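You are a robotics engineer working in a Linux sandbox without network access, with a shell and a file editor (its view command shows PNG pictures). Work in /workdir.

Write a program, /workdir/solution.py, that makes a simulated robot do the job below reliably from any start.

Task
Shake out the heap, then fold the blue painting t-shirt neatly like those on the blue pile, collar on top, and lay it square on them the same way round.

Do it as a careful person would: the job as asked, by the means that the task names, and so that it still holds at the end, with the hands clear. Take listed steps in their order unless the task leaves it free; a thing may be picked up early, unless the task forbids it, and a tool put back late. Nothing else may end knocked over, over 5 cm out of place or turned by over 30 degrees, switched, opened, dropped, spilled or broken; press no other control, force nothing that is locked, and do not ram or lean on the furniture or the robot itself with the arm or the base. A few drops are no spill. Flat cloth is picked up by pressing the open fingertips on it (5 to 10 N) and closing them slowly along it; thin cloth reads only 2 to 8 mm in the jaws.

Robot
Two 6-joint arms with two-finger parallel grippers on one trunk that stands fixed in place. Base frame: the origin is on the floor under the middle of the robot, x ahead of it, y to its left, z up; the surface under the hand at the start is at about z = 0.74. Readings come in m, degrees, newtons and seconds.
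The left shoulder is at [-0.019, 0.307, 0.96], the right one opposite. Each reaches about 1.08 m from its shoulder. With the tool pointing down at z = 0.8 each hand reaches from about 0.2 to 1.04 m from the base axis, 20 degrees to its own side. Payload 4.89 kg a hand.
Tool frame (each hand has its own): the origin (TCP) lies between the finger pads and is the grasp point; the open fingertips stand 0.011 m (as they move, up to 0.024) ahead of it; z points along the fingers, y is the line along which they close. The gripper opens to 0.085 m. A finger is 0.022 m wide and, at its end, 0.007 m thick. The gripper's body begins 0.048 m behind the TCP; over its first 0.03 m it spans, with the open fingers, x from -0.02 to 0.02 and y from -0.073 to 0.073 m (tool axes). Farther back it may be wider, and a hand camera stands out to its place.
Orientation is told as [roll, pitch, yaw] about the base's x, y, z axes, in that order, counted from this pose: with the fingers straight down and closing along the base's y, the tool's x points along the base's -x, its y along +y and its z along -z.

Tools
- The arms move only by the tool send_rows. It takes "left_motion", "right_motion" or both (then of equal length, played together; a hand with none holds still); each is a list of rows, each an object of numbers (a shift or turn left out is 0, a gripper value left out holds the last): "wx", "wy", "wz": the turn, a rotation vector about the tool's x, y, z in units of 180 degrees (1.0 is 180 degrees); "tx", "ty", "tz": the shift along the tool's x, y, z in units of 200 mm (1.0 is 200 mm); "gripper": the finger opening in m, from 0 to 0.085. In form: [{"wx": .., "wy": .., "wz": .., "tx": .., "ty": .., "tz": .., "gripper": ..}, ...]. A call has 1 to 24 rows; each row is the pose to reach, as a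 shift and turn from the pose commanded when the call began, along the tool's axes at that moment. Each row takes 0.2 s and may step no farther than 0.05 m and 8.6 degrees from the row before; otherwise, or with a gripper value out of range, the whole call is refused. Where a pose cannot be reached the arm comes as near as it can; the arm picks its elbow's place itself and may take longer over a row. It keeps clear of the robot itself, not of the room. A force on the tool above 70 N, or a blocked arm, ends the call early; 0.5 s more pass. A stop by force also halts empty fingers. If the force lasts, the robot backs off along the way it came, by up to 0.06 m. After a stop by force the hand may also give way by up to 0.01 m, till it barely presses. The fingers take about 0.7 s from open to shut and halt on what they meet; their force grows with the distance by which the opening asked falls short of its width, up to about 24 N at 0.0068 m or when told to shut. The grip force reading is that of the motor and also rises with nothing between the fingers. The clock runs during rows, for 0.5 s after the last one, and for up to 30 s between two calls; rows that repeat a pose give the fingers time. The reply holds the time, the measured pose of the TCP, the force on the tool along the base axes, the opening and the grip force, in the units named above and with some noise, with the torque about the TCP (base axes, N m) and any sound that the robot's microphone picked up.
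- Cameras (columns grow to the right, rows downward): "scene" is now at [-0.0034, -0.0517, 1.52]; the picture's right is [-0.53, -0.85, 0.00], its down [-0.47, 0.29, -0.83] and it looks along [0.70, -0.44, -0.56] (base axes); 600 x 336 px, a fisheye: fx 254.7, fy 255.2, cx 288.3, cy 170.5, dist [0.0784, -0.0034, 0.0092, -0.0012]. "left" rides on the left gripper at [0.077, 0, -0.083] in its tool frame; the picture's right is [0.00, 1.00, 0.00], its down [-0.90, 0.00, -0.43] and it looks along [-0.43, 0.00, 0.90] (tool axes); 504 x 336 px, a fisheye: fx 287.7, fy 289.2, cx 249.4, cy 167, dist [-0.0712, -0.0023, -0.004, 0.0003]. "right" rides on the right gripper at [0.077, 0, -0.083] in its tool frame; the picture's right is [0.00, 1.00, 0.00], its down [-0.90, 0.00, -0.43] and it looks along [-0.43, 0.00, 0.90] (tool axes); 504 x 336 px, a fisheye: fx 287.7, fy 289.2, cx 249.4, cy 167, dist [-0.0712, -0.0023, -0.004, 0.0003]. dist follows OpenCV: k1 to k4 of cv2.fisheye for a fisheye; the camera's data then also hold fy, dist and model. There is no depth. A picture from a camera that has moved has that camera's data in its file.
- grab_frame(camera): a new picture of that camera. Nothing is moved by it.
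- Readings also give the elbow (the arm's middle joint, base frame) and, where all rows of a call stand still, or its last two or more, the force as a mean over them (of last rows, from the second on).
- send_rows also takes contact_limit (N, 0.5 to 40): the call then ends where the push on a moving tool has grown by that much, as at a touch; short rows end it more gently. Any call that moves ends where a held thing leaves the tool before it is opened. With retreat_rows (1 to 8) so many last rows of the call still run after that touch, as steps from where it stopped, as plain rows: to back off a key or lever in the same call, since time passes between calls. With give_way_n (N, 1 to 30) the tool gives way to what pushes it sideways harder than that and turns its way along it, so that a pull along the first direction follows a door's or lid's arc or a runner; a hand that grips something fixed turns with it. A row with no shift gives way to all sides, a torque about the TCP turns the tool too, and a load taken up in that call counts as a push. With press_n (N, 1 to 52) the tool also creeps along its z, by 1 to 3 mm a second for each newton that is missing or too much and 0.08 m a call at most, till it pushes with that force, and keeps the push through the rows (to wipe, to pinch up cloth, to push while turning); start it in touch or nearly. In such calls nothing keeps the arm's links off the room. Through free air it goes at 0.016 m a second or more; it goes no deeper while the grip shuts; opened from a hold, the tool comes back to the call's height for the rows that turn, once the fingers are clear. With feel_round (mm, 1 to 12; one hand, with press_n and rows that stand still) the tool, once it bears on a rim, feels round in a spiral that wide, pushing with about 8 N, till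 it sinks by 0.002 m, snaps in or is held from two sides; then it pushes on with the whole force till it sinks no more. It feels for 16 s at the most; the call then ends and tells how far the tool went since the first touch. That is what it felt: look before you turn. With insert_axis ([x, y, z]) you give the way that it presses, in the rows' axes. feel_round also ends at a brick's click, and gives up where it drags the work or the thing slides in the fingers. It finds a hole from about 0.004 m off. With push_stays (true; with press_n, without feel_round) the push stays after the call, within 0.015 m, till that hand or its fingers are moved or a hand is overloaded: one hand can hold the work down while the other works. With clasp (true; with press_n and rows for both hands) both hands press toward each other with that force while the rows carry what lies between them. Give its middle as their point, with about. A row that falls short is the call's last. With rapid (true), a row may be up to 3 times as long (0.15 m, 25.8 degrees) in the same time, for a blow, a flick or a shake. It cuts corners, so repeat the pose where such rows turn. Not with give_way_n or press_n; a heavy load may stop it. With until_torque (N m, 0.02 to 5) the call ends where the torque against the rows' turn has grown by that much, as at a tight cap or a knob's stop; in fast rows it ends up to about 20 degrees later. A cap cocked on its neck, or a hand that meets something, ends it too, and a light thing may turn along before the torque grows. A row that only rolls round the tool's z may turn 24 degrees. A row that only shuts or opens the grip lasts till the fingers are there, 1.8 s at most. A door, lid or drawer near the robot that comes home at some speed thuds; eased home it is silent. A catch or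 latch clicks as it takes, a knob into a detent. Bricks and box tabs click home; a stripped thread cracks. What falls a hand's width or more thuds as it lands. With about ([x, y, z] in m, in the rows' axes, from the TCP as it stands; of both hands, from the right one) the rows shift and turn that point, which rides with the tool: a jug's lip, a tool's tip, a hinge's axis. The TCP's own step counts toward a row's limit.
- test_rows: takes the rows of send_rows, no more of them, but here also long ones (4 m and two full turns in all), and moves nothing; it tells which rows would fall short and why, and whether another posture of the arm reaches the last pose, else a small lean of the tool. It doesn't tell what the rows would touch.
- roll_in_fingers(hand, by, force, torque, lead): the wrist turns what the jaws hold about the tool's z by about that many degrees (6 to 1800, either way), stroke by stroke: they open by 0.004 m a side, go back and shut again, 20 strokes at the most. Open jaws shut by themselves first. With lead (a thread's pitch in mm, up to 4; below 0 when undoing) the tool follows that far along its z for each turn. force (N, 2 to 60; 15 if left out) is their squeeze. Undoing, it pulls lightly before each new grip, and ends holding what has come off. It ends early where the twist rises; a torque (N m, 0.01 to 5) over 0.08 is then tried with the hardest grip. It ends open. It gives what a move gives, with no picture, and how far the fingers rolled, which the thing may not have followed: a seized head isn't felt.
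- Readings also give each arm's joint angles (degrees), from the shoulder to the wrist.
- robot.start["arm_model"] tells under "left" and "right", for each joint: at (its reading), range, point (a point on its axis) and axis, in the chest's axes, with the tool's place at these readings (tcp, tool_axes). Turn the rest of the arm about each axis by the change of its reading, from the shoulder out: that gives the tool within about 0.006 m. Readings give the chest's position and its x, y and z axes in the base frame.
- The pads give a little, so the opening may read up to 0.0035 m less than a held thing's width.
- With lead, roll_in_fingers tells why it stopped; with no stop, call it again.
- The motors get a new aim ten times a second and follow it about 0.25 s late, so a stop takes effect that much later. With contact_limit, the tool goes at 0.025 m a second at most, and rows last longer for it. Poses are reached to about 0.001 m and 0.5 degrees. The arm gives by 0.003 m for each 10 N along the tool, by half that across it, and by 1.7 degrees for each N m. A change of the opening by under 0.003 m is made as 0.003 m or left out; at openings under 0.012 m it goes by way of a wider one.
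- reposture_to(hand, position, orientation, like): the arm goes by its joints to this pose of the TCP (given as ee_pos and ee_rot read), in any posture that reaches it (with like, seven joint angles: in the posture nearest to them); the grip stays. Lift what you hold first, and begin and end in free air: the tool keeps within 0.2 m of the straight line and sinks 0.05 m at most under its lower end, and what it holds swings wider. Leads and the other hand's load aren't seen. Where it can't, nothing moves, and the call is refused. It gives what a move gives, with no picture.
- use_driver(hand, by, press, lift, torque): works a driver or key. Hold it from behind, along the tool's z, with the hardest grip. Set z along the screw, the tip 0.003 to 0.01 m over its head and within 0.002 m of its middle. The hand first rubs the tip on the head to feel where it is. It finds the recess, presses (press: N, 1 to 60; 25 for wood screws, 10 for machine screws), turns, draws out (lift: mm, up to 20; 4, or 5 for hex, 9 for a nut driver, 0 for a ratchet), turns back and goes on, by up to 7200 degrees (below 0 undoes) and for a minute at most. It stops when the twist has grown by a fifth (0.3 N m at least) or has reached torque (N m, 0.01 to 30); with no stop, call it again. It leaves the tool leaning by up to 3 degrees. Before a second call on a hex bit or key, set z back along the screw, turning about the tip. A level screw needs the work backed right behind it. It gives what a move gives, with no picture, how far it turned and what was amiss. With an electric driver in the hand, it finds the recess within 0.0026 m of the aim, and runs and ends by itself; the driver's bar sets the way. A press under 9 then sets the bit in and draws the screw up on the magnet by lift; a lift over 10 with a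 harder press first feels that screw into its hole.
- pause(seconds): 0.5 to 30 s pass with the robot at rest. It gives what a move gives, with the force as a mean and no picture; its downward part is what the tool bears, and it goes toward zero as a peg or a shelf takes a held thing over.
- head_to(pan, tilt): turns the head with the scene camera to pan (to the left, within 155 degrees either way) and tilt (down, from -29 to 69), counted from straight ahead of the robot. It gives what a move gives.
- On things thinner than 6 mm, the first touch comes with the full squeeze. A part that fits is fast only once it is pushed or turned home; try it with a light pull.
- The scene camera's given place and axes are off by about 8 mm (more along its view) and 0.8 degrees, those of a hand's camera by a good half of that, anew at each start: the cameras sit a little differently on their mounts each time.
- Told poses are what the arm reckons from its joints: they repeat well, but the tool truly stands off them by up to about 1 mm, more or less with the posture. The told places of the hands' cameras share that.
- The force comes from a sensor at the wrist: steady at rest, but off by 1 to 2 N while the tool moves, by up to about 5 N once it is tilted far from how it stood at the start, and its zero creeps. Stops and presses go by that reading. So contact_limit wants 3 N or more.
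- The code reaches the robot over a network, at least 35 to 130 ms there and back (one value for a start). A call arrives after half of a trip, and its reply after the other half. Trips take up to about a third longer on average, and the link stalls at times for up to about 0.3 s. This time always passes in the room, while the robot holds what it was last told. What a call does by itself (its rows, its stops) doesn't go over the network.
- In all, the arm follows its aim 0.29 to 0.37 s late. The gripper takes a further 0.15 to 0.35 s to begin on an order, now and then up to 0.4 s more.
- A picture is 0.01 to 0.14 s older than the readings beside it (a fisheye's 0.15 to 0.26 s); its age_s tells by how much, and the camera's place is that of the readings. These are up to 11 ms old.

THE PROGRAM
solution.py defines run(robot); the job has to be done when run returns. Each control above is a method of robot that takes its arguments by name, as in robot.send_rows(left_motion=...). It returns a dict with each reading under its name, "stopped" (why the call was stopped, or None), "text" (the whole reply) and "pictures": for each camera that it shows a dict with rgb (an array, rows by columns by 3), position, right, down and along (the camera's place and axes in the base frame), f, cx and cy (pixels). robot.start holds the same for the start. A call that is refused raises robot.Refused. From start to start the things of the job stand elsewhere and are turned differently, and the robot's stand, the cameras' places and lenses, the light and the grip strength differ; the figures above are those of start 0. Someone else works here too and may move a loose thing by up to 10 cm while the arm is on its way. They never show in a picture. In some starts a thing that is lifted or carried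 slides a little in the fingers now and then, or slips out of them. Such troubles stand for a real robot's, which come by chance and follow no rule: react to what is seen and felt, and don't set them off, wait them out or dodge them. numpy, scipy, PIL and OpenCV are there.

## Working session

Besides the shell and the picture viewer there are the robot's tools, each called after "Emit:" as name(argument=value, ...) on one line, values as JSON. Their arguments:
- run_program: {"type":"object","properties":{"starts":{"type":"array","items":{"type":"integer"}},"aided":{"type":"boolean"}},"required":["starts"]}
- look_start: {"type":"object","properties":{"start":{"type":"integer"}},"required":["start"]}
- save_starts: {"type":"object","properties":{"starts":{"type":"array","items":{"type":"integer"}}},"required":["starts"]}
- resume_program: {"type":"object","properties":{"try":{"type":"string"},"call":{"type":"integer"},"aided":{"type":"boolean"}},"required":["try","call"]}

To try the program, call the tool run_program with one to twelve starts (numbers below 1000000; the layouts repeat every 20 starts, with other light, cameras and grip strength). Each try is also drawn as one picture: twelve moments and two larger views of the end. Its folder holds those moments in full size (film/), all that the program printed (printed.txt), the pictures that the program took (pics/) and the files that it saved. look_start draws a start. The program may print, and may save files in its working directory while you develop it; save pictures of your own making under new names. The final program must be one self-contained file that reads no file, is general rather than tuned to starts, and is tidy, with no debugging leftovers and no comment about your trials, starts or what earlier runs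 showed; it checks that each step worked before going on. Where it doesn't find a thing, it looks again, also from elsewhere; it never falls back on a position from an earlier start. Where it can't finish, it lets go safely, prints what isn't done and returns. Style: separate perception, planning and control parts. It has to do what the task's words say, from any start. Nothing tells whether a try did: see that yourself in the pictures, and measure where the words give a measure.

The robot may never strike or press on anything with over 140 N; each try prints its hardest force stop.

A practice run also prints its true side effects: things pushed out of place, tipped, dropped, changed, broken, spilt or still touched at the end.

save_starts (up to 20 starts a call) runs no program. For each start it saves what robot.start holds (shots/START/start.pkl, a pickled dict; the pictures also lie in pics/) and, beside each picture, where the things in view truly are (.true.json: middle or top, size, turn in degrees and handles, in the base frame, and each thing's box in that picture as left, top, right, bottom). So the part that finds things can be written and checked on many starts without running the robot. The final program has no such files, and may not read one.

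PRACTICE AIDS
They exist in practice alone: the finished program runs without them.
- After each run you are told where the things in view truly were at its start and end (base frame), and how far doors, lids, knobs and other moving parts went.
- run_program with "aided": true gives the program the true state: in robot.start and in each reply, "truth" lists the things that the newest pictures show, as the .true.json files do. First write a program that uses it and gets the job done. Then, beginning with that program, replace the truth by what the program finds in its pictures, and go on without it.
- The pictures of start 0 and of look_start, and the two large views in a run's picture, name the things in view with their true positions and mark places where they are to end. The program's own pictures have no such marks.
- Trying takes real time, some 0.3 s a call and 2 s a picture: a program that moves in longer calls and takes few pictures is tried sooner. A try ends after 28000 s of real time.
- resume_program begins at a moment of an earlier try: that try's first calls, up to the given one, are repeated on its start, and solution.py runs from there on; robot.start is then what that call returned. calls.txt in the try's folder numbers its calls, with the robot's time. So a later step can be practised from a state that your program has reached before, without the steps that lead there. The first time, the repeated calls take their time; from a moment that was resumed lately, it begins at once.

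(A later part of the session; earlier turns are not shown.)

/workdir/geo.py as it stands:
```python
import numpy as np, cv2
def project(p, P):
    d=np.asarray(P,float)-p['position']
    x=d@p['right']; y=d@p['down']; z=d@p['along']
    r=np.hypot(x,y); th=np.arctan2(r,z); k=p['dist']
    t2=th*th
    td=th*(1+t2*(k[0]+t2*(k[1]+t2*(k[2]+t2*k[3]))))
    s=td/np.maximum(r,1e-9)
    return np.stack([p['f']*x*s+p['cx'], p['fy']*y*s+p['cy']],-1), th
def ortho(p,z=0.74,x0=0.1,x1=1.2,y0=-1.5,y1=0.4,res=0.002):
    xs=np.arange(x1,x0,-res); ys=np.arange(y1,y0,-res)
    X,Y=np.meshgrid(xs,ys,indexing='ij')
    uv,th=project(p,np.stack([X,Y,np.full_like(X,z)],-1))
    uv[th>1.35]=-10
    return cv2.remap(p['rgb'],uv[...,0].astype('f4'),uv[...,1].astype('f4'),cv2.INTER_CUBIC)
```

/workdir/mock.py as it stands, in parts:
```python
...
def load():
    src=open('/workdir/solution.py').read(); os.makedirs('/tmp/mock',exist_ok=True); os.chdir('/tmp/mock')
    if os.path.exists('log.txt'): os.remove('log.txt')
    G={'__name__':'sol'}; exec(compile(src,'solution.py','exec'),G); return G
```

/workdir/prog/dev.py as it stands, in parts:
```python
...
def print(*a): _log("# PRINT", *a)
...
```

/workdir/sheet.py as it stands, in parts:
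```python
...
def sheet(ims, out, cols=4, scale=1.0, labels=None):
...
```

Emit:
run_program(starts=[0,1,2,3,5,6,7,8,4,9,11,13], aided=true)

```text
start 0: the program ran to its end; ended at 231 s after 132 calls; force stops 0; side effects: none; picture: runs/013_start0/film.png
truly, at the start (base frame, m): blue painting t-shirt middle [0.592, -0.39, 0.772], its own corners (two of the hem, then the upper outer ends) [[0.671, -0.384, 0.741], [0.599, -0.393, 0.741], [0.543, -0.291, 0.741], [0.647, -0.466, 0.741]], the middle of its top edge [0.508, -0.366, 0.745], 20% lying open; folded blue t-shirt middle [0.705, -0.018, 0.771], turned -97.0 degrees; folded blue t-shirt middle [0.715, -0.022, 0.75], turned -99.0 degrees
truly, at the end (base frame, m): blue painting t-shirt middle [0.554, -0.548, 0.744], its own corners (two of the hem, then the upper outer ends) [[0.387, -0.349, 0.748], [0.662, -0.309, 0.746], [0.796, -0.602, 0.747], [0.342, -0.65, 0.749]], the middle of its top edge [0.585, -0.719, 0.759], 89% lying open

start 1: the program ran to its end; ended at 231 s after 118 calls; force stops 0; side effects: none; picture: runs/013_start1/film.png
truly, at the start (base frame, m): blue painting t-shirt middle [0.592, -0.39, 0.772], its own corners (two of the hem, then the upper outer ends) [[0.671, -0.384, 0.741], [0.599, -0.393, 0.741], [0.543, -0.291, 0.741], [0.647, -0.466, 0.741]], the middle of its top edge [0.508, -0.366, 0.745], 20% lying open; folded blue t-shirt middle [0.811, -0.124, 0.771], turned -88.0 degrees; folded blue t-shirt middle [0.821, -0.119, 0.75], turned -90.0 degrees
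truly, at the end (base frame, m): blue painting t-shirt middle [0.623, -0.541, 0.752], its own corners (two of the hem, then the upper outer ends) [[0.637, -0.279, 0.742], [0.467, -0.423, 0.742], [0.604, -0.718, 0.746], [0.707, -0.561, 0.743]], the middle of its top edge [0.657, -0.728, 0.762], 48% lying open
truly, parts that move: light switch rocker turns from -7 (shut) to 7 (open) degrees: 7 at the start, 7 to 7 on the way, 7 at the end

start 2: the program ran to its end; ended at 227 s after 215 calls; force stops 0; side effects: smock on the floor; picture: runs/013_start2/film.png
truly, at the start (base frame, m): blue painting t-shirt middle [0.592, -0.39, 0.772], its own corners (two of the hem, then the upper outer ends) [[0.671, -0.384, 0.741], [0.599, -0.393, 0.741], [0.543, -0.291, 0.741], [0.647, -0.466, 0.741]], the middle of its top edge [0.508, -0.366, 0.745], 20% lying open
truly, at the end (base frame, m): blue painting t-shirt middle [0.257, -0.561, 0.015], its own corners (two of the hem, then the upper outer ends) [[0.077, -0.505, 0.002], [0.273, -0.345, 0.006], [0.289, -0.477, 0.008], [0.254, -0.6, 0.039]], the middle of its top edge [0.373, -0.652, 0.015], 44% lying open
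truly, parts that move: light switch rocker turns from -7 (shut) to 7 (open) degrees: 7 at the start, 7 to 7 on the way, 7 at the end

start 3: the program ran to its end; ended at 231 s after 119 calls; force stops 0; side effects: smock is still touched; picture: runs/013_start3/film.png
truly, at the start (base frame, m): blue painting t-shirt middle [0.592, -0.39, 0.772], its own corners (two of the hem, then the upper outer ends) [[0.671, -0.384, 0.741], [0.599, -0.393, 0.741], [0.543, -0.291, 0.741], [0.647, -0.466, 0.741]], the middle of its top edge [0.508, -0.366, 0.745], 20% lying open; folded blue t-shirt middle [0.727, -0.118, 0.771], turned -80.0 degrees; folded blue t-shirt middle [0.739, -0.106, 0.75], turned -83.0 degrees
truly, at the end (base frame, m): blue painting t-shirt middle [0.566, -0.405, 0.748], its own corners (two of the hem, then the upper outer ends) [[0.772, -0.377, 0.757], [0.786, -0.42, 0.76], [0.483, -0.369, 0.772], [0.554, -0.382, 0.747]], the middle of its top edge [0.37, -0.453, 0.741], 46% lying open; folded blue t-shirt middle [0.727, -0.118, 0.771], turned -80.0 degrees; folded blue t-shirt middle [0.739, -0.106, 0.75], turned -83.0 degrees
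truly, parts that move: light switch rocker turns from -7 (shut) to 7 (open) degrees: 7 at the start, 7 to 7 on the way, 7 at the end

start 5: the program ran to its end; ended at 231 s after 145 calls; force stops 0; side effects: smock is still touched; picture: runs/013_start5/film.png
truly, at the start (base frame, m): blue painting t-shirt middle [0.592, -0.39, 0.772], its own corners (two of the hem, then the upper outer ends) [[0.671, -0.384, 0.741], [0.599, -0.393, 0.741], [0.543, -0.291, 0.741], [0.647, -0.466, 0.741]], the middle of its top edge [0.508, -0.366, 0.745], 20% lying open
truly, at the end (base frame, m): blue painting t-shirt middle [0.733, -0.459, 1.046], its own corners (two of the hem, then the upper outer ends) [[0.776, -0.621, 1.238], [0.696, -0.319, 1.227], [0.681, -0.309, 0.935], [0.756, -0.625, 0.94]], the middle of its top edge [0.71, -0.454, 0.855], 12% lying open
truly, parts that move: light switch rocker turns from -7 (shut) to 7 (open) degrees: 7 at the start, 7 to 7 on the way, 7 at the end

start 6: the program ran to its end; ended at 188 s after 91 calls; force stops 0; side effects: none; picture: runs/013_start6/film.png
truly, at the start (base frame, m): blue painting t-shirt middle [0.592, -0.39, 0.772], its own corners (two of the hem, then the upper outer ends) [[0.671, -0.384, 0.741], [0.599, -0.393, 0.741], [0.543, -0.291, 0.741], [0.647, -0.466, 0.741]], the middle of its top edge [0.508, -0.366, 0.745], 20% lying open; folded blue t-shirt middle [0.794, -0.119, 0.771], turned -87.0 degrees; folded blue t-shirt middle [0.806, -0.114, 0.75], turned -89.0 degrees
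truly, at the end (base frame, m): blue painting t-shirt middle [0.729, -0.162, 0.783], its own corners (two of the hem, then the upper outer ends) [[0.677, -0.289, 0.757], [0.634, -0.287, 0.753], [0.716, -0.154, 0.786], [0.731, -0.111, 0.793]], the middle of its top edge [0.87, -0.137, 0.797], 32% lying open; folded blue t-shirt middle [0.795, -0.119, 0.771], turned -87.0 degrees; folded blue t-shirt middle [0.806, -0.114, 0.75], turned -90.0 degrees; light switch rocker middle [1.084, -0.05, 1.193], turned to 7.0 degrees (shut -7.0, open 7.0)
truly, parts that move: light switch rocker turns from -7 (shut) to 7 (open) degrees: 7 at the start, 7 to 7 on the way, 7 at the end

start 7: the program ran to its end; ended at 210 s after 107 calls; force stops 0; side effects: none; picture: runs/013_start7/film.png
truly, at the start (base frame, m): blue painting t-shirt middle [0.592, -0.39, 0.772], its own corners (two of the hem, then the upper outer ends) [[0.671, -0.384, 0.741], [0.599, -0.393, 0.741], [0.543, -0.291, 0.741], [0.647, -0.466, 0.741]], the middle of its top edge [0.508, -0.366, 0.745], 20% lying open
truly, at the end (base frame, m): blue painting t-shirt middle [0.67, -0.062, 0.801], its own corners (two of the hem, then the upper outer ends) [[0.668, 0.001, 0.786], [0.604, -0.154, 0.763], [0.63, -0.102, 0.81], [0.675, -0.107, 0.796]], the middle of its top edge [0.727, -0.081, 0.785], 22% lying open; folded blue t-shirt middle [0.706, -0.051, 0.771], turned -92.0 degrees; folded blue t-shirt middle [0.716, -0.052, 0.75], turned -90.0 degrees

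start 8: the program ran to its end; ended at 192 s after 98 calls; force stops 0; side effects: none; picture: runs/013_start8/film.png
truly, at the start (base frame, m): blue painting t-shirt middle [0.592, -0.39, 0.772], its own corners (two of the hem, then the upper outer ends) [[0.671, -0.384, 0.741], [0.599, -0.393, 0.741], [0.543, -0.291, 0.741], [0.647, -0.466, 0.741]], the middle of its top edge [0.508, -0.366, 0.745], 20% lying open; folded blue t-shirt middle [0.773, -0.039, 0.771], turned -70.0 degrees; folded blue t-shirt middle [0.782, -0.03, 0.75], turned -72.0 degrees
truly, at the end (base frame, m): blue painting t-shirt middle [0.724, -0.118, 0.78], its own corners (two of the hem, then the upper outer ends) [[0.729, -0.228, 0.752], [0.714, -0.279, 0.758], [0.731, -0.083, 0.783], [0.696, -0.043, 0.783]], the middle of its top edge [0.857, -0.023, 0.783], 35% lying open; folded blue t-shirt middle [0.774, -0.039, 0.771], turned -69.0 degrees; folded blue t-shirt middle [0.782, -0.03, 0.75], turned -72.0 degrees
truly, parts that move: light switch rocker turns from -7 (shut) to 7 (open) degrees: 7 at the start, 7 to 7 on the way, 7 at the end

start 4: the program ran to its end; ended at 231 s after 114 calls; force stops 0; side effects: smock is still touched; picture: runs/013_start4/film.png
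truly, at the start (base frame, m): blue painting t-shirt middle [0.598, -0.369, 0.772], its own corners (two of the hem, then the upper outer ends) [[0.519, -0.376, 0.741], [0.591, -0.367, 0.741], [0.647, -0.468, 0.741], [0.543, -0.294, 0.741]], the middle of its top edge [0.682, -0.394, 0.745], 20% lying open; folded blue t-shirt middle [0.663, -0.058, 0.771], turned -105.0 degrees; folded blue t-shirt middle [0.672, -0.058, 0.75], turned -108.0 degrees
truly, at the end (base frame, m): blue painting t-shirt middle [0.416, -0.546, 0.986], its own corners (two of the hem, then the upper outer ends) [[0.409, -0.366, 0.815], [0.389, -0.3, 1.088], [0.398, -0.603, 0.948], [0.433, -0.683, 0.816]], the middle of its top edge [0.424, -0.733, 1.062], 13% lying open

start 9: the program ran to its end; ended at 215 s after 107 calls; force stops 0; side effects: none; picture: runs/013_start9/film.png
truly, at the start (base frame, m): blue painting t-shirt middle [0.598, -0.369, 0.772], its own corners (two of the hem, then the upper outer ends) [[0.519, -0.376, 0.741], [0.591, -0.367, 0.741], [0.647, -0.468, 0.741], [0.543, -0.294, 0.741]], the middle of its top edge [0.682, -0.394, 0.745], 20% lying open; folded blue t-shirt middle [0.659, -0.066, 0.771], turned -79.0 degrees
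truly, at the end (base frame, m): blue painting t-shirt middle [0.626, -0.114, 0.787], its own corners (two of the hem, then the upper outer ends) [[0.627, -0.24, 0.755], [0.587, -0.259, 0.755], [0.6, -0.114, 0.81], [0.64, -0.07, 0.788]], the middle of its top edge [0.751, -0.072, 0.786], 31% lying open; folded blue t-shirt middle [0.661, -0.066, 0.771], turned -79.0 degrees; folded blue t-shirt middle [0.671, -0.054, 0.75], turned -82.0 degrees

start 11: the program ran to its end; ended at 231 s after 142 calls; force stops 0; side effects: smock is still touched; picture: runs/013_start11/film.png
truly, at the start (base frame, m): blue painting t-shirt middle [0.598, -0.369, 0.772], its own corners (two of the hem, then the upper outer ends) [[0.519, -0.376, 0.741], [0.591, -0.367, 0.741], [0.647, -0.468, 0.741], [0.543, -0.294, 0.741]], the middle of its top edge [0.682, -0.394, 0.745], 20% lying open; folded blue t-shirt middle [0.662, -0.036, 0.771], turned -95.0 degrees; folded blue t-shirt middle [0.672, -0.038, 0.75], turned -98.0 degrees
truly, at the end (base frame, m): blue painting t-shirt middle [0.59, -0.52, 0.747], its own corners (two of the hem, then the upper outer ends) [[0.361, -0.397, 0.742], [0.429, -0.714, 0.743], [0.718, -0.682, 0.741], [0.642, -0.279, 0.741]], the middle of its top edge [0.601, -0.528, 0.742], 70% lying open; folded blue t-shirt middle [0.662, -0.036, 0.771], turned -95.0 degrees; folded blue t-shirt middle [0.672, -0.038, 0.75], turned -98.0 degrees

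start 13: the program ran to its end; ended at 230 s after 139 calls; force stops 0; side effects: none; picture: runs/013_start13/film.png
truly, at the start (base frame, m): blue painting t-shirt middle [0.598, -0.369, 0.772], its own corners (two of the hem, then the upper outer ends) [[0.519, -0.376, 0.741], [0.591, -0.367, 0.741], [0.647, -0.468, 0.741], [0.543, -0.294, 0.741]], the middle of its top edge [0.682, -0.394, 0.745], 20% lying open; folded blue t-shirt middle [0.655, -0.052, 0.771], turned -97.0 degrees; folded blue t-shirt middle [0.664, -0.056, 0.75], turned -100.0 degrees
truly, at the end (base frame, m): blue painting t-shirt middle [0.384, -0.617, 0.747], its own corners (two of the hem, then the upper outer ends) [[0.429, -0.585, 0.745], [0.444, -0.582, 0.744], [0.524, -0.805, 0.753], [0.267, -0.496, 0.659]], the middle of its top edge [0.32, -0.696, 0.742], 43% lying open; folded blue t-shirt middle [0.655, -0.052, 0.771], turned -97.0 degrees
```

```bash
cd /workdir && cat > dig.py <<'EOF'
import sys,re,glob
run=sys.argv[1]; ks=sys.argv[2:]
for d in sorted(glob.glob(f'runs/{run}_start*'),key=lambda d:int(d.split('start')[1])):
    if ks and d.split('start')[1] not in ks: continue
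    print('==',d); t='0'; last=None; out=[]; spans=[]
    for l in open(d+'/log.txt'):
        m=re.match(r'\[([\d.]+)s/\d+\] c(\d+) (\S*)',l)
        if m:
            t=m.group(1); p=m.group(3).split('/'); name=p[1] if p[0] in('flatten','fold_sides','fold_in_half','stack') and len(p)>1 else p[0]
            if name not in('shirt','look_at_laid') and name!=last: out.append(f'{name}@{float(t):.0f}')
            last=name
            if p[-1]=='pinch': out.append('g'+','.join(f'{float(x)*1000:.1f}' for x in re.findall(r' g([\d.]+)',l)))
        elif l.startswith('   snap'): 
            n=int(l.split()[1])
            if n>7: out.append(f'<{n}>')
        elif l.startswith('# span'): out.append('%s:%.1f'%(l.split()[2][2:5],float(l.split()[3])))
        elif l.startswith('# layout'): pass
        elif l.startswith('#'): out.append('\n    '+re.sub(r'(\.\d{3})\d',r'\1',l[2:].strip())+'\n ')
        elif 'EXTRA' in l: out.append(l.strip()[:100])
        elif not l.startswith('   truth'): out.append(l.rstrip())
    print(' ',' '.join(out))
EOF
python dig.py 013 0 1 2 6 7 8 9 | cut -c1-400; cat oview.py sheet.py
```

```text
== runs/013_start0
  survey@2 <8> shake_out@19 g4.0,4.0 237:-1.2 267:0.2 297:-0.0 327:0.1 357:0.2 387:0.2 399:0.9 EXTRA {'left hand out of reach, approached as far as the arm can': 'row 2 (row 2: the arm would meet 
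    PRINT Looking again: a hand fell short of its aim
  put_down@46 <9> <10> shake_out@54 g4.0,3.5 427:-0.2 439:0.2 451:0.6 463:1.0 <11> <12> turn_collar_out@85 <13> 
    collar 0.299 [0.577 -0.501] [0.003 0.182] [0.000 0.200]
  g0.0 g3.5 g4.0 <14> turn_collar_out@116 <15> 
    collar 0.279 [0.574 -0.500] [0.005 0.178] [-0.000 0.196]
  g4.5 g4.5 g4.0 <16> turn_collar_out@144 <17> 
    collar 0.336 [0.545 -0.524] [-0.016 0.148] [-0.000 0.192]
  g2.5 <18> shake_out@164 g4.5,4.5 432:-0.1 444:-0.0 456:0.7 468:1.1 <19> <20> turn_collar_out@199 <21> 
    collar 0.245 [0.582 -0.516] [-0.006 0.210] [0.000 0.220]
  g2.5 <22> slide@219 <23> 
    laid [0.517 -0.324] 280.363 0.312 0.433
  fold@231 
    time limit
 
== runs/013_start1
  survey@2 <8> shake_out@20 g3.6,3.2 234:0.1 264:0.2 294:0.6 324:0.5 354:0.1 384:0.5 396:0.7 408:0.9 EXTRA {'left hand out of reach, approached as far as the arm can': 'row 2 (row 2: the arm would meet 
    PRINT Looking again: a hand fell short of its aim
  put_down@48 <9> <10> shake_out@56 g3.2,3.6 423:0.2 435:1.0 <11> <12> turn_collar_out@82 <13> 
    collar 0.350 [0.539 -0.496] [0.021 0.154] [-0.000 0.160]
  g2.1 <14> slide@102 <15> 
    laid [0.518 -0.322] 280.364 0.318 0.427
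  fold@114 g3.6,6.1 <16> 
    laid [0.540 -0.316] 279.000 0.238 0.427
  fold@132 g3.6,3.2 <17> 
    laid [0.522 -0.318] 277.636 0.170 0.427
  slide@149 <18> 
    laid [0.792 -0.383] 185.318 0.170 0.431
  fold@162 g0.0,6.8 
    PRINT Looking again: the cloth is not in the fingers
  put_down@172 <19> shake_out@178 g0.0,2.9 
    PRINT Looking again: the cloth is not in the fingers
  put_down@188 <20> shake_out@195 g2.1,4.0 421:0.1 433:0.0 445:0.3 457:0.3 469:0.7 481:0.7 493:1.7 
    time limit
 
== runs/013_start2
  survey@2 <8> shake_out@18 g4.1,2.7 237:0.5 267:0.2 297:-0.4 327:0.0 357:-0.0 387:0.5 399:1.0 EXTRA {'left hand out of reach, approached as far as the arm can': 'row 2 (row 2: the arm would meet 
    PRINT Looking again: a hand fell short of its aim
  put_down@46 <9> <10> <11> <12> <13> <14> 
    PRINT Looking again: the shirt is not to be seen
  put_down@60 <15> <16> <17> <18> <19> <20> 
    PRINT Looking again: the shirt is not to be seen
  put_down@74 <21> <22> <23> <24> <25> <26> 
    PRINT Looking again: the shirt is not to be seen
  put_down@87 <27> <28> <29> <30> <31> <32> 
    PRINT Looking again: the shirt is not to be seen
  put_down@100 <33> <34> <35> <36> <37> <38> 
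    PRINT Looking again: the shirt is not to be seen
  put_down@114 <39> <40> <41> <42> <43> <44> 
    PRINT Looking again: the shirt is not to be seen
  put_down@128 <45> <46> <47> <48> <49> <50> 
    PRINT Looking again: the shirt is not to be seen
  put_down@143 <51> <52> <53> <54> <55> <56> 
    PRINT Looking again: the shirt is not to be seen
  put_down@156 <57> <58> <59> <60> <61> <62> 
    PRINT Looking again: the shirt is not to be seen
  put_down@169 <63> <64> <65> <66> <67> <68> 
    PRINT Looking again: the shirt is not to be seen
  put_down@183 <69> <70> <71> <72> <73> <74> 
    PRINT Looking again: the shirt is not to be seen
  put_down@196 <75> <76> <77> <78> <79> <80> 
    PRINT Looking again: the shirt is not to be seen
  put_down@210 <81> <82> <83> <84> <85> <86> 
    PRINT Looking again: the shirt is not to be seen
  put_down@224 _run_module_as_main@226 
    PRINT Not done: the shirt is not folded and stacked
 
== runs/013_start6
  survey@2 <8> shake_out@20 g3.7,2.7 236:-0.3 266:-0.0 296:-0.2 326:0.2 356:0.2 386:-0.1 398:0.5 410:0.5 422:0.9 <9> turn_collar_out@61 <10> 
    collar 0.278 [0.544 -0.498] [0.029 0.146] [0.000 0.148]
  g2.0 <11> slide@81 <12> 
    laid [0.521 -0.324] 280.364 0.316 0.431
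  fold@93 g4.8,4.4 <13> 
    laid [0.537 -0.316] 279.682 0.242 0.431
  fold@111 g2.7,2.0 <14> 
    laid [0.513 -0.318] 282.408 0.176 0.435
  slide@128 <15> 
    laid [0.794 -0.383] 185.045 0.174 0.439
  fold@142 g1.7,4.4 <16> 
    package [0.680 -0.392] 6.016 0.170 0.198 0.963
  find_pile@163 <17> 
    pile [0.789 -0.120] 3.652 0.174 0.208 0.037 [-0.002 0.005 0.002 -0.003 0.002 0.004]
  pinch@167 g4.4,6.8 go@180 lay_off@184 camera@188 <18> 
    placed [[-0.018 0.001] 4.000]
 
== runs/013_start7
  survey@2 <8> shake_out@18 g3.6,3.6 232:0.2 262:-0.1 292:0.1 322:0.4 352:0.1 382:0.4 394:0.7 406:1.0 EXTRA {'left hand out of reach, approached as far as the arm can': 'row 2 (row 2: the arm would meet 
    PRINT Looking again: a hand fell short of its aim
  put_down@48 <9> <10> shake_out@55 g4.4,4.0 427:-0.1 439:0.3 451:0.8 <11> <12> turn_collar_out@88 <13> 
    collar 0.311 [0.569 -0.502] [-0.018 0.166] [0.000 0.164]
  g1.6 <14> slide@103 <15> 
    laid [0.518 -0.326] 280.363 0.314 0.423
  fold@116 g3.2,2.8 <16> 
    laid [0.529 -0.321] 282.341 0.250 0.425
  fold@134 g4.0,4.4 <17> 
    laid [0.508 -0.317] 282.000 0.170 0.427
  slide@153 <18> 
    laid [0.784 -0.390] 183.681 0.166 0.431
  fold@167 g4.4,4.4 <19> 
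    package [0.663 -0.399] 6.563 0.172 0.184 0.932
  find_pile@189 <20> 
    pile [0.702 -0.057] 2.436 0.178 0.207 0.025 [0.000 -0.005 -0.003 0.002 0.006 0.000]
  pinch@191 g2.0,4.4 go@204 lay_off@207 camera@210 <21> 
    placed [[0.008 0.017] -4.000]
 
== runs/013_start8
  survey@2 <8> <9> shake_out@22 g4.0,4.0 235:-0.1 265:-0.1 295:-0.1 325:0.0 355:0.2 385:0.1 397:-0.1 409:0.3 421:0.2 433:0.0 445:0.7 457:0.9 <10> <11> turn_collar_out@70 <12> 
    collar 0.330 [0.555 -0.497] [0.002 0.175] [-0.000 0.192]
  g2.0 <13> slide@89 <14> 
    laid [0.527 -0.323] 279.000 0.314 0.427
  fold@101 g4.0,3.3 <15> 
    laid [0.546 -0.313] 280.363 0.238 0.429
  fold@120 g3.3,2.4 <16> 
    laid [0.530 -0.310] 277.088 0.172 0.433
  slide@136 <17> 
    laid [0.795 -0.383] 185.046 0.170 0.433
  fold@149 g4.8,3.5 <18> 
    package [0.695 -0.394] 2.337 0.170 0.190 0.957
  find_pile@170 <19> 
    pile [0.770 -0.040] 20.247 0.178 0.203 0.033 [-0.002 0.000 -0.000 -0.004 0.001 0.003]
  pinch@173 g4.4,4.0 go@186 lay_off@188 camera@192 <20> 
    placed None
 
== runs/013_start9
  survey@2 <8> shake_out@20 g3.1,4.3 233:0.1 263:-0.7 293:-0.1 323:-0.3 353:-0.5 383:0.0 395:0.4 407:0.3 419:0.2 431:0.9 <9> <10> shake_out@62 g3.5,3.9 433:-0.0 445:-0.3 457:1.1 <11> turn_collar_out@90 <12> 
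    collar 0.324 [0.561 -0.530] [0.003 0.154] [0.000 0.130]
  g2.3 <13> slide@105 <14> 
    laid [0.531 -0.325] 276.682 0.318 0.413
  fold@118 g3.5,3.9 <15> 
    laid [0.547 -0.315] 278.317 0.238 0.415
  fold@138 g4.3,5.1 <16> 
    laid [0.536 -0.312] 272.317 0.170 0.419
  slide@158 <17> 
    laid [0.786 -0.384] 184.635 0.170 0.419
  fold@173 g1.2,5.5 <18> 
    package [0.673 -0.391] 4.066 0.174 0.172 0.953
  find_pile@194 <19> 
    pile [0.656 -0.065] 11.310 0.174 0.204 0.027 [-0.005 -0.002 -0.000 -0.000 0.000 0.002]
  pinch@196 g7.0,6.2 go@209 lay_off@212 camera@215 <20> 
    placed [[-0.008 0.017] 0.000]
 
import sys, glob, pickle, re, numpy as np
from geo import *; from sheet import sheet
def oview(fs,cols=6,box=(0.3,0.9,-0.8,-0.2),res=0.002,out='view/s.png',z=0.743,gain=1.3):
    ims=[]
    for f in fs:
        p=next(iter(pickle.load(open(f,'rb'))['pictures'].values()))
        ims.append(np.clip(ortho(p,z,*box,res)*gain,0,255).astype('u1'))
    sheet(ims,out,cols,1,[re.sub(r'runs/|snap_|.pkl|start','',f) for f in fs])
if __name__=='__main__':
    fs=[]
    for a in sys.argv[3:]: fs+=sorted(glob.glob(a))
    oview(fs,int(sys.argv[1]),res=float(sys.argv[2]))
import sys, glob, pickle, re, numpy as np, cv2
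from PIL import Image
def sheet(ims, out, cols=4, scale=1.0, labels=None):
    H=max(i.shape[0] for i in ims); W=max(i.shape[1] for i in ims)
    rows=(len(ims)+cols-1)//cols
    S=np.zeros((rows*H,cols*W,3),'u1')
    for k,i in enumerate(ims):
        r,c=divmod(k,cols); S[r*H:r*H+i.shape[0],c*W:c*W+i.shape[1]]=i if i.ndim==3 else i[...,None]
        if labels: cv2.putText(S,str(labels[k]),(c*W+4,r*H+16),0,0.5,(255,0,0),1,cv2.LINE_AA)
    if scale!=1: S=cv2.resize(S,None,fx=scale,fy=scale,interpolation=cv2.INTER_AREA if scale<1 else cv2.INTER_CUBIC)
    Image.fromarray(S).save(out)
if __name__=='__main__':
    cols=int(sys.argv[1]); scale=float(sys.argv[2]); fs=[]
    for a in sys.argv[3:]: fs+=sorted(glob.glob(a))
    sheet([np.array(Image.open(f).convert('RGB')) for f in fs],'view/s.png',cols,scale,[re.sub(r'runs/|pics/|.png|.jpg','',f) for f in fs])
```

View /workdir/runs/013_start6/film.png

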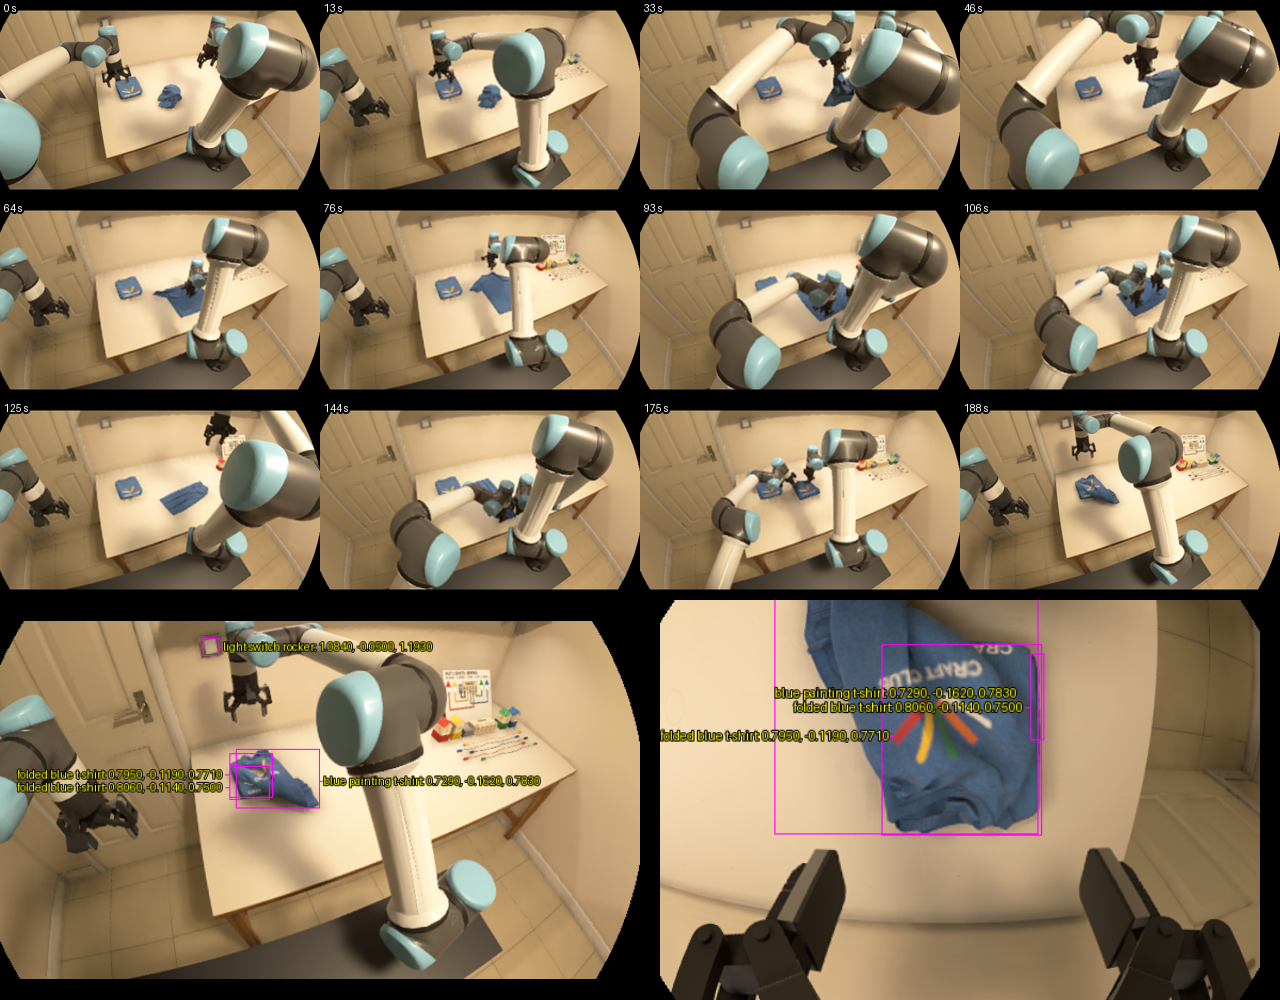

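```bash
cd /workdir && grep -h -B1 EXTRA runs/013_start*/log.txt | cut -c1-420 | head -12; cat > ov.py <<'EOF'
import sys,glob,pickle,re,numpy as np
from geo import *; from sheet import sheet
# ov.py cols res size z run start:snap,snap ...   (centred on the blue cloth)
def view(f,res,size,z,centre=None,gain=1.35):
    p=next(iter(pickle.load(open(f,'rb'))['pictures'].values()))
    if centre is None:
        o,a=np.array(p['position']),np.array(p['along']); c=(o+a*(z-o[2])/a[2])[:2]+[0.0,0]
        for r in (0.3,0.22):
            im=ortho(p,z,c[0]-r,c[0]+r,c[1]-r,c[1]+r,0.004).astype(float); m=(im[...,2]-im[...,0])>0.05*(im[...,2]+im[...,0]+20)
            from scipy import ndimage
            lab,n=ndimage.label(m)
            if n:
                k=np.argmax(np.bincount(lab.ravel())[1:])+1; rr,cc=np.nonzero(lab==k); c=np.array([c[0]+r-(rr.min()+rr.max())/2*0.004,c[1]+r-(cc.min()+cc.max())/2*0.004])
    else: c=centre
    return np.clip(ortho(p,z,c[0]-size/2,c[0]+size/2,c[1]-size/2,c[1]+size/2,res)*gain,0,255).astype('u1')
if __name__=='__main__':
    cols,res,size,z,run=int(sys.argv[1]),*map(float,sys.argv[2:5]),sys.argv[5]; ims=[];L=[]
    for a in sys.argv[6:]:
        k,ns=a.split(':')
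        for n in ns.split(','):
            fs=sorted(glob.glob(f'runs/{run}_start{k}/snap_*.pkl')); n=int(n); f=fs[n-1 if n>0 else n]
            ims.append(view(f,res,size,z)); L.append(f'{k}:{int(f[-6:-4])}')
    sheet(ims,'view/s.png',cols,1,L)
EOF
grep -n "def ortho" -A12 geo.py; python ov.py 4 0.0009 0.3 0.77 013 6:17,16 7:20,19 8:19,18 9:19,18
```

```text
[44.4s/345] c29 flatten/shake_out/go 14 stop: None l: [0.3425, -0.3275, 1.1015] [0.1, 0.4, -84.9] F[0.7, -1.0, -0.1] g0.0035 23.7 r: [0.3716, -0.7255, 1.0983] [0.0, -0.2, 94.8] F[0.2, 1.0, 0.2] g0.0035 3.5
   EXTRA {'left hand out of reach, approached as far as the arm can': 'row 2 (row 2: the arm would meet the other arm; short by 0.007 m and 0.0 degrees)'}
--
[46.6s/371] c30 flatten/shake_out/go 14 stop: None l: [0.3408, -0.3233, 1.1016] [0.1, 0.0, -85.1] F[-0.4, -0.6, -0.6] g0.0036 27.6 r: [0.3722, -0.73, 1.099] [-0.2, -0.1, 95.1] F[-0.4, 0.6, -0.7] g0.0029 8.0
   EXTRA {'left hand out of reach, approached as far as the arm can': 'row 2 (row 2: the arm would meet the other arm; short by 0.005 m and 0.0 degrees)'}
--
[182.8s/1470] c116 flatten/shake_out/go 18 stop: None l: [0.3587, -0.4092, 1.2522] [8.6, -29.0, -78.2] F[0.6, 0.0, -1.2] g0.0023 40.6 r: [0.4199, -0.7036, 1.2436] [0.1, 0.0, 104.1] F[-0.1, 0.5, -0.1] g0.0027 40.9
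   EXTRA {'left hand out of reach, approached as far as the arm can': 'row 2 (row 2: the arm would meet the other arm; short by 0.029 m and 2.0 degrees)', 'right hand out of reach, approached as far as the arm can': 'row 2 (row 2: the arm would meet the other arm; short by 0.013 m and 0.0 degrees)'}
--
[178.3s/1431] c104 flatten/shake_out/pinch/touch_down/travel 7 stop: None l: [0.3034, -0.2544, 0.9612] [0.2, 0.1, -35.0] F[0.3, 0.1, -0.4] g0.0304 0.0 r: [0.4613, -0.7274, 0.9916] [0.1, 0.2, -37.1] F[-0.2, 0.0, 0.4] g0.0296 0.1
   EXTRA {'left hand out of reach, approached as far as the arm can': 'row 5 (row 5: the arm would meet the other arm; short by 0.033 m and 2.0 degrees)'}
--
10:def ortho(p,z=0.74,x0=0.1,x1=1.2,y0=-1.5,y1=0.4,res=0.002):
11-    xs=np.arange(x1,x0,-res); ys=np.arange(y1,y0,-res)
12-    X,Y=np.meshgrid(xs,ys,indexing='ij')
13-    uv,th=project(p,np.stack([X,Y,np.full_like(X,z)],-1))
14-    uv[th>1.35]=-10
15-    return cv2.remap(p['rgb'],uv[...,0].astype('f4'),uv[...,1].astype('f4'),cv2.INTER_CUBIC)
```

View /workdir/view/s.png

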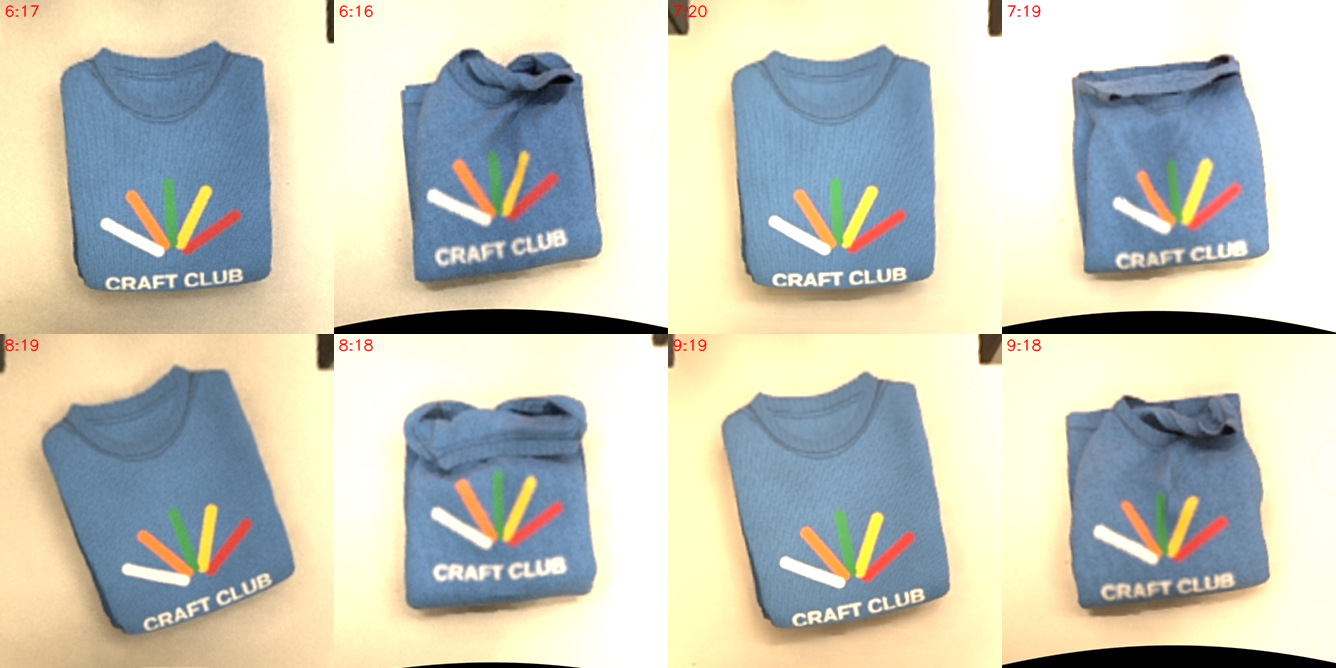

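```bash
cd /workdir && python dig.py 013 3 4 5 11 13 | cut -c1-330 | sed 's/EXTRA {.*//' | grep -v "put_down@.*<.*<.*<.*<.*<.*<"
```

```text
== runs/013_start3
  survey@2 <8> shake_out@19 g4.0,3.2 235:-0.1 265:-0.3 295:0.5 325:0.2 355:-0.2 385:0.4 397:0.3 409:0.5 421:1.0 <9> <10> turn_collar_out@60 <11> 
    collar 0.293 [0.544 -0.507] [0.018 0.142] [0.000 0.144]
  g1.4 <12> slide@76 <13> 
    laid [0.522 -0.324] 279.000 0.316 0.429
  fold@89 g3.2,4.7 <14> 
    laid [0.537 -0.316] 279.954 0.246 0.433
  fold@108 g3.2,2.9 <15> 
    laid [0.519 -0.316] 275.318 0.174 0.431
  slide@129 <16> 
    laid [0.790 -0.391] 182.593 0.174 0.433
  fold@142 g0.0,3.6 
    PRINT Looking again: the cloth is not in the fingers
  put_down@150 <17> shake_out@156 g0.0,2.9 
    PRINT Looking again: the cloth is not in the fingers
  put_down@163 <18> shake_out@170 g0.0,3.2 
    PRINT Looking again: the cloth is not in the fingers
  put_down@177 <19> shake_out@184 g0.0,4.7 
    PRINT Looking again: the cloth is not in the fingers
  put_down@194 <20> shake_out@201 g0.0,4.0 
    PRINT Looking again: the cloth is not in the fingers
  put_down@208 <21> shake_out@215 g0.0,4.7 
    PRINT Looking again: the cloth is not in the fingers
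  put_down@222 <22> shake_out@230 
    time limit
 
== runs/013_start4
  survey@2 <8> shake_out@19 g4.0,4.0 240:-0.1 270:-0.0 300:0.1 330:-0.5 360:0.5 390:0.2 402:0.6 414:0.4 426:1.2 <9> <10> shake_out@62 g2.8,4.8 439:-0.3 451:0.3 463:0.2 475:0.8 <11> turn_collar_out@89 <12> 
    collar 0.341 [0.551 -0.532] [-0.008 0.190] [0.000 0.188]
  g2.8 <13> slide@111 <14> 
    laid [0.538 -0.330] 276.000 0.324 0.425
  fold@124 g3.6,3.6 <15> 
    laid [0.557 -0.322] 276.273 0.240 0.425
  fold@140 g2.4,2.8 <16> 
    laid [0.552 -0.317] 273.682 0.178 0.431
  slide@155 <17> 
    laid [0.796 -0.381] 185.386 0.174 0.431
  fold@168 g0.8,6.4 
    PRINT Looking again: the cloth is not in the fingers
  put_down@183 <18> shake_out@190 g2.8,2.0 258:1.0 <19> shake_out@216 g3.2,3.6 402:-0.0 
    time limit
 
== runs/013_start5
  survey@2 <8> shake_out@18 g4.1,3.6 236:0.0 266:0.1 296:0.1 326:0.2 356:0.3 386:0.3 398:0.4 410:0.8 422:0.8 <9> <10> turn_collar_out@61 <11> 
    collar 0.303 [0.556 -0.513] [0.017 0.157] [-0.000 0.152]
  g3.2 g3.6 g3.6 <12> turn_collar_out@88 <13> 
    collar 0.334 [0.509 -0.530] [0.004 0.107] [-0.000 0.144]
  g2.0 <14> shake_out@104 g4.1,4.1 402:0.2 414:0.1 426:0.5 438:0.8 450:0.7 462:1.2 <15> <16> turn_collar_out@137 <17> 
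    collar 0.398 [0.614 -0.483] [0.041 0.238] [0.000 0.276]
  g3.2 g3.2 g3.2 <18> turn_collar_out@164 <19> 
    collar 0.364 [0.615 -0.549] [-0.025 0.236] [0.000 0.268]
  g3.2 g3.2 g3.2 <20> turn_collar_out@192 <21> 
    collar 0.412 [0.616 -0.483] [0.036 0.231] [0.000 0.268]
  g3.2 g3.2 g3.2 <22> shake_out@219 g3.2,3.2 
    time limit
 
== runs/013_start11
  survey@2 <8> shake_out@18 g2.3,3.6 242:-0.4 272:-0.4 302:-0.3 332:-0.4 362:-0.3 392:0.1 404:0.0 416:0.6 428:0.9 <9> <10> shake_out@56 g3.2,4.8 444:0.1 456:0.3 468:0.4 480:0.7 492:0.7 504:1.8 <11> turn_collar_out@89 <12> 
    collar 0.356 [0.536 -0.513] [-0.008 0.188] [0.000 0.192]
  g3.2 g3.2 g3.2 <13> turn_collar_out@115 <14> 
    collar 0.339 [0.537 -0.514] [-0.004 0.180] [-0.000 0.168]
  g4.8 g3.2 g3.6 <15> turn_collar_out@144 <16> 
    collar 0.317 [0.538 -0.514] [-0.003 0.182] [-0.000 0.172]
  g3.2 g3.2 g3.6 <17> shake_out@170 g2.3,2.7 
    PRINT Looking again: a hand fell short of its aim
  put_down@184 <18> <19> shake_out@192 g4.0,4.0 389:-0.4 401:-0.4 413:-0.0 425:0.7 437:1.4 <20> <21> shake_out@223 g3.6,3.6 
    time limit
 
== runs/013_start13
  survey@2 <8> shake_out@20 g3.6,3.1 234:-0.2 264:-0.0 294:0.3 324:0.3 354:0.1 384:0.4 396:0.1 408:0.5 420:1.1 <9> <10> shake_out@62 g3.9,3.6 427:0.1 439:0.7 451:1.7 <11> turn_collar_out@92 <12> 
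    collar 0.344 [0.558 -0.537] [0.026 0.152] [0.000 0.130]
  g3.6 g3.1 g3.6 <13> turn_collar_out@121 <14> 
    collar 0.321 [0.566 -0.539] [0.030 0.141] [0.000 0.108]
  g3.1 g3.6 g3.6 <15> turn_collar_out@150 <16> 
    collar 0.291 [0.568 -0.534] [0.027 0.142] [-0.000 0.114]
  g0.0 g2.3 <17> shake_out@178 
    PRINT Looking again: a hand fell short of its aim
  put_down@180 <18> shake_out@185 
    PRINT Looking again: a hand fell short of its aim
  put_down@187 <19> shake_out@192 
    PRINT Looking again: a hand fell short of its aim
  put_down@194 <20> shake_out@200 
    PRINT Looking again: a hand fell short of its aim
  put_down@201 <21> shake_out@207 
    PRINT Looking again: a hand fell short of its aim
  put_down@208 <22> shake_out@214 
    PRINT Looking again: a hand fell short of its aim
  put_down@215 <23> shake_out@222 
    PRINT Looking again: a hand fell short of its aim
  put_down@224 <24> shake_out@230 
    time limit
 
```

```bash
cd /workdir && python ov.py 6 0.0027 0.6 0.743 013 3:10,12,13 6:9,11,12 8:11,13,14 5:10,12,14 0:12,16,18 4:10,11,13 9:10,11,13 11:10,11,14 13:10,11,17 5:16,18,20
```

```text
(no output)
```

View /workdir/view/s.png

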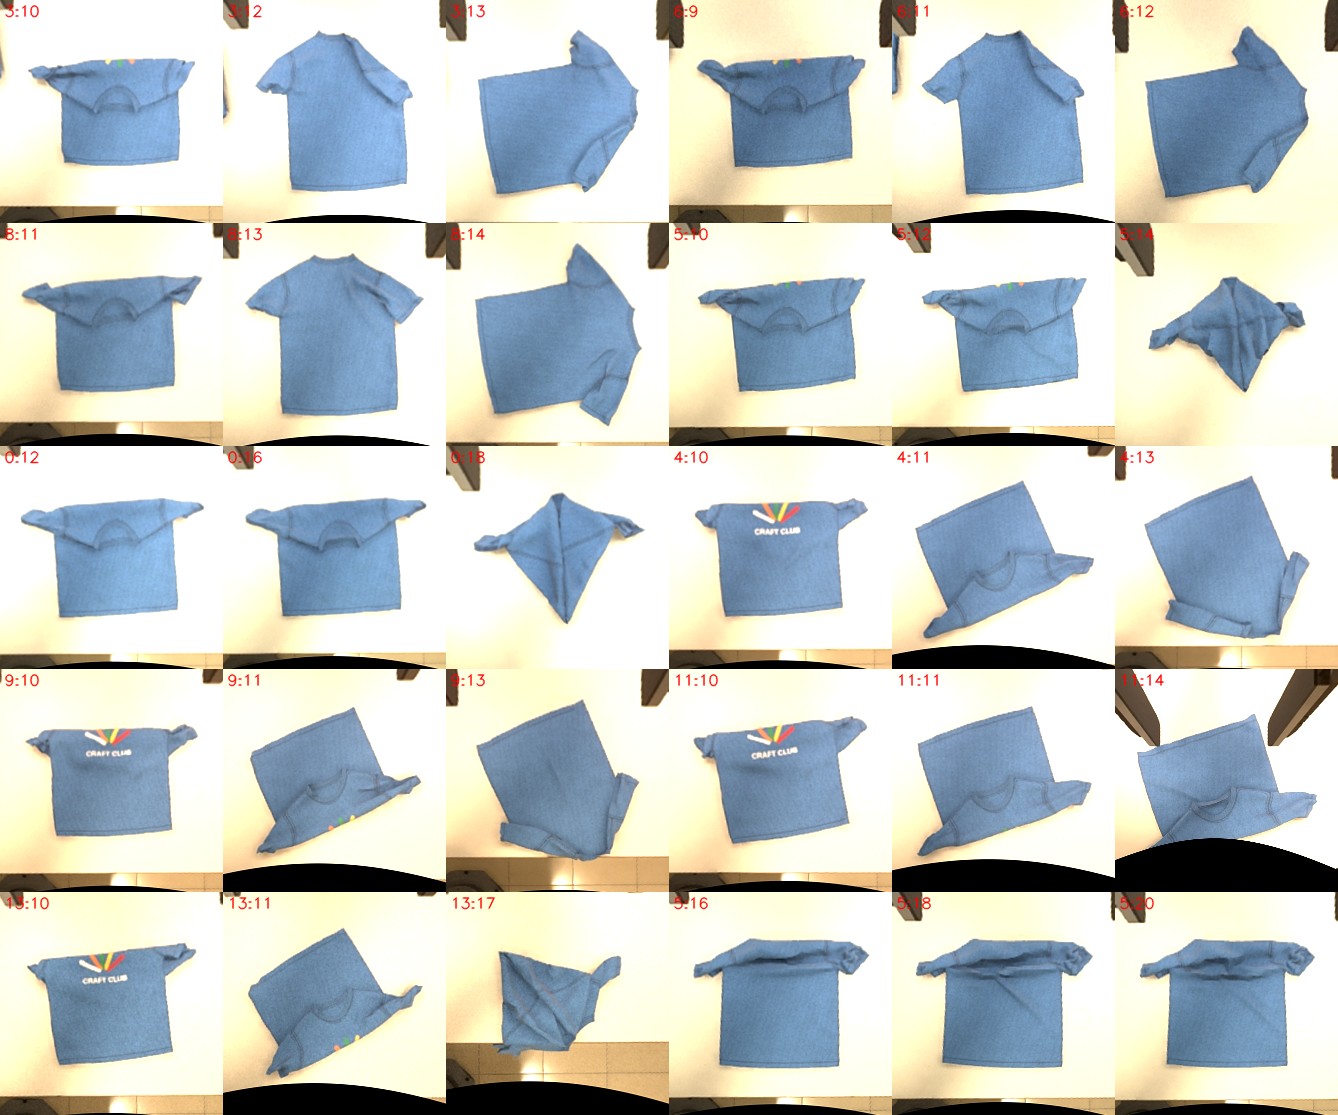

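```bash
cd /workdir && ls runs/012_start11/*.pkl runs/011_start11/*.pkl runs/012_start4/*.pkl | tr '\n' ' '; python - <<'EOF'
import glob
from ov import *
fs=[f for k in (11,13,4,9) for f in sorted(glob.glob(f'runs/012_start{k}/snap_*.pkl'))[:2]]+[f for k in (4,9,11,13,16,18,0,1) for f in sorted(glob.glob(f'runs/011_start{k}/snap_*.pkl'))[1:3]]
sheet([view(f,0.003,0.66,0.743) for f in fs],'view/s.png',6,1,[re.sub(r'runs/|snap_|.pkl|start','',f) for f in fs])
EOF
```

```text
runs/011_start11/snap_a_right.pkl runs/011_start11/snap_b_right.pkl runs/011_start11/snap_c_right.pkl runs/011_start11/snap_d_right.pkl runs/011_start11/snap_n00_right.pkl runs/011_start11/snap_n02_right.pkl runs/011_start11/snap_n11_right.pkl runs/011_start11/snap_n13_right.pkl runs/012_start11/snap_a_right.pkl runs/012_start11/snap_b_right.pkl runs/012_start11/snap_c_right.pkl runs/012_start4/snap_a_right.pkl 
```

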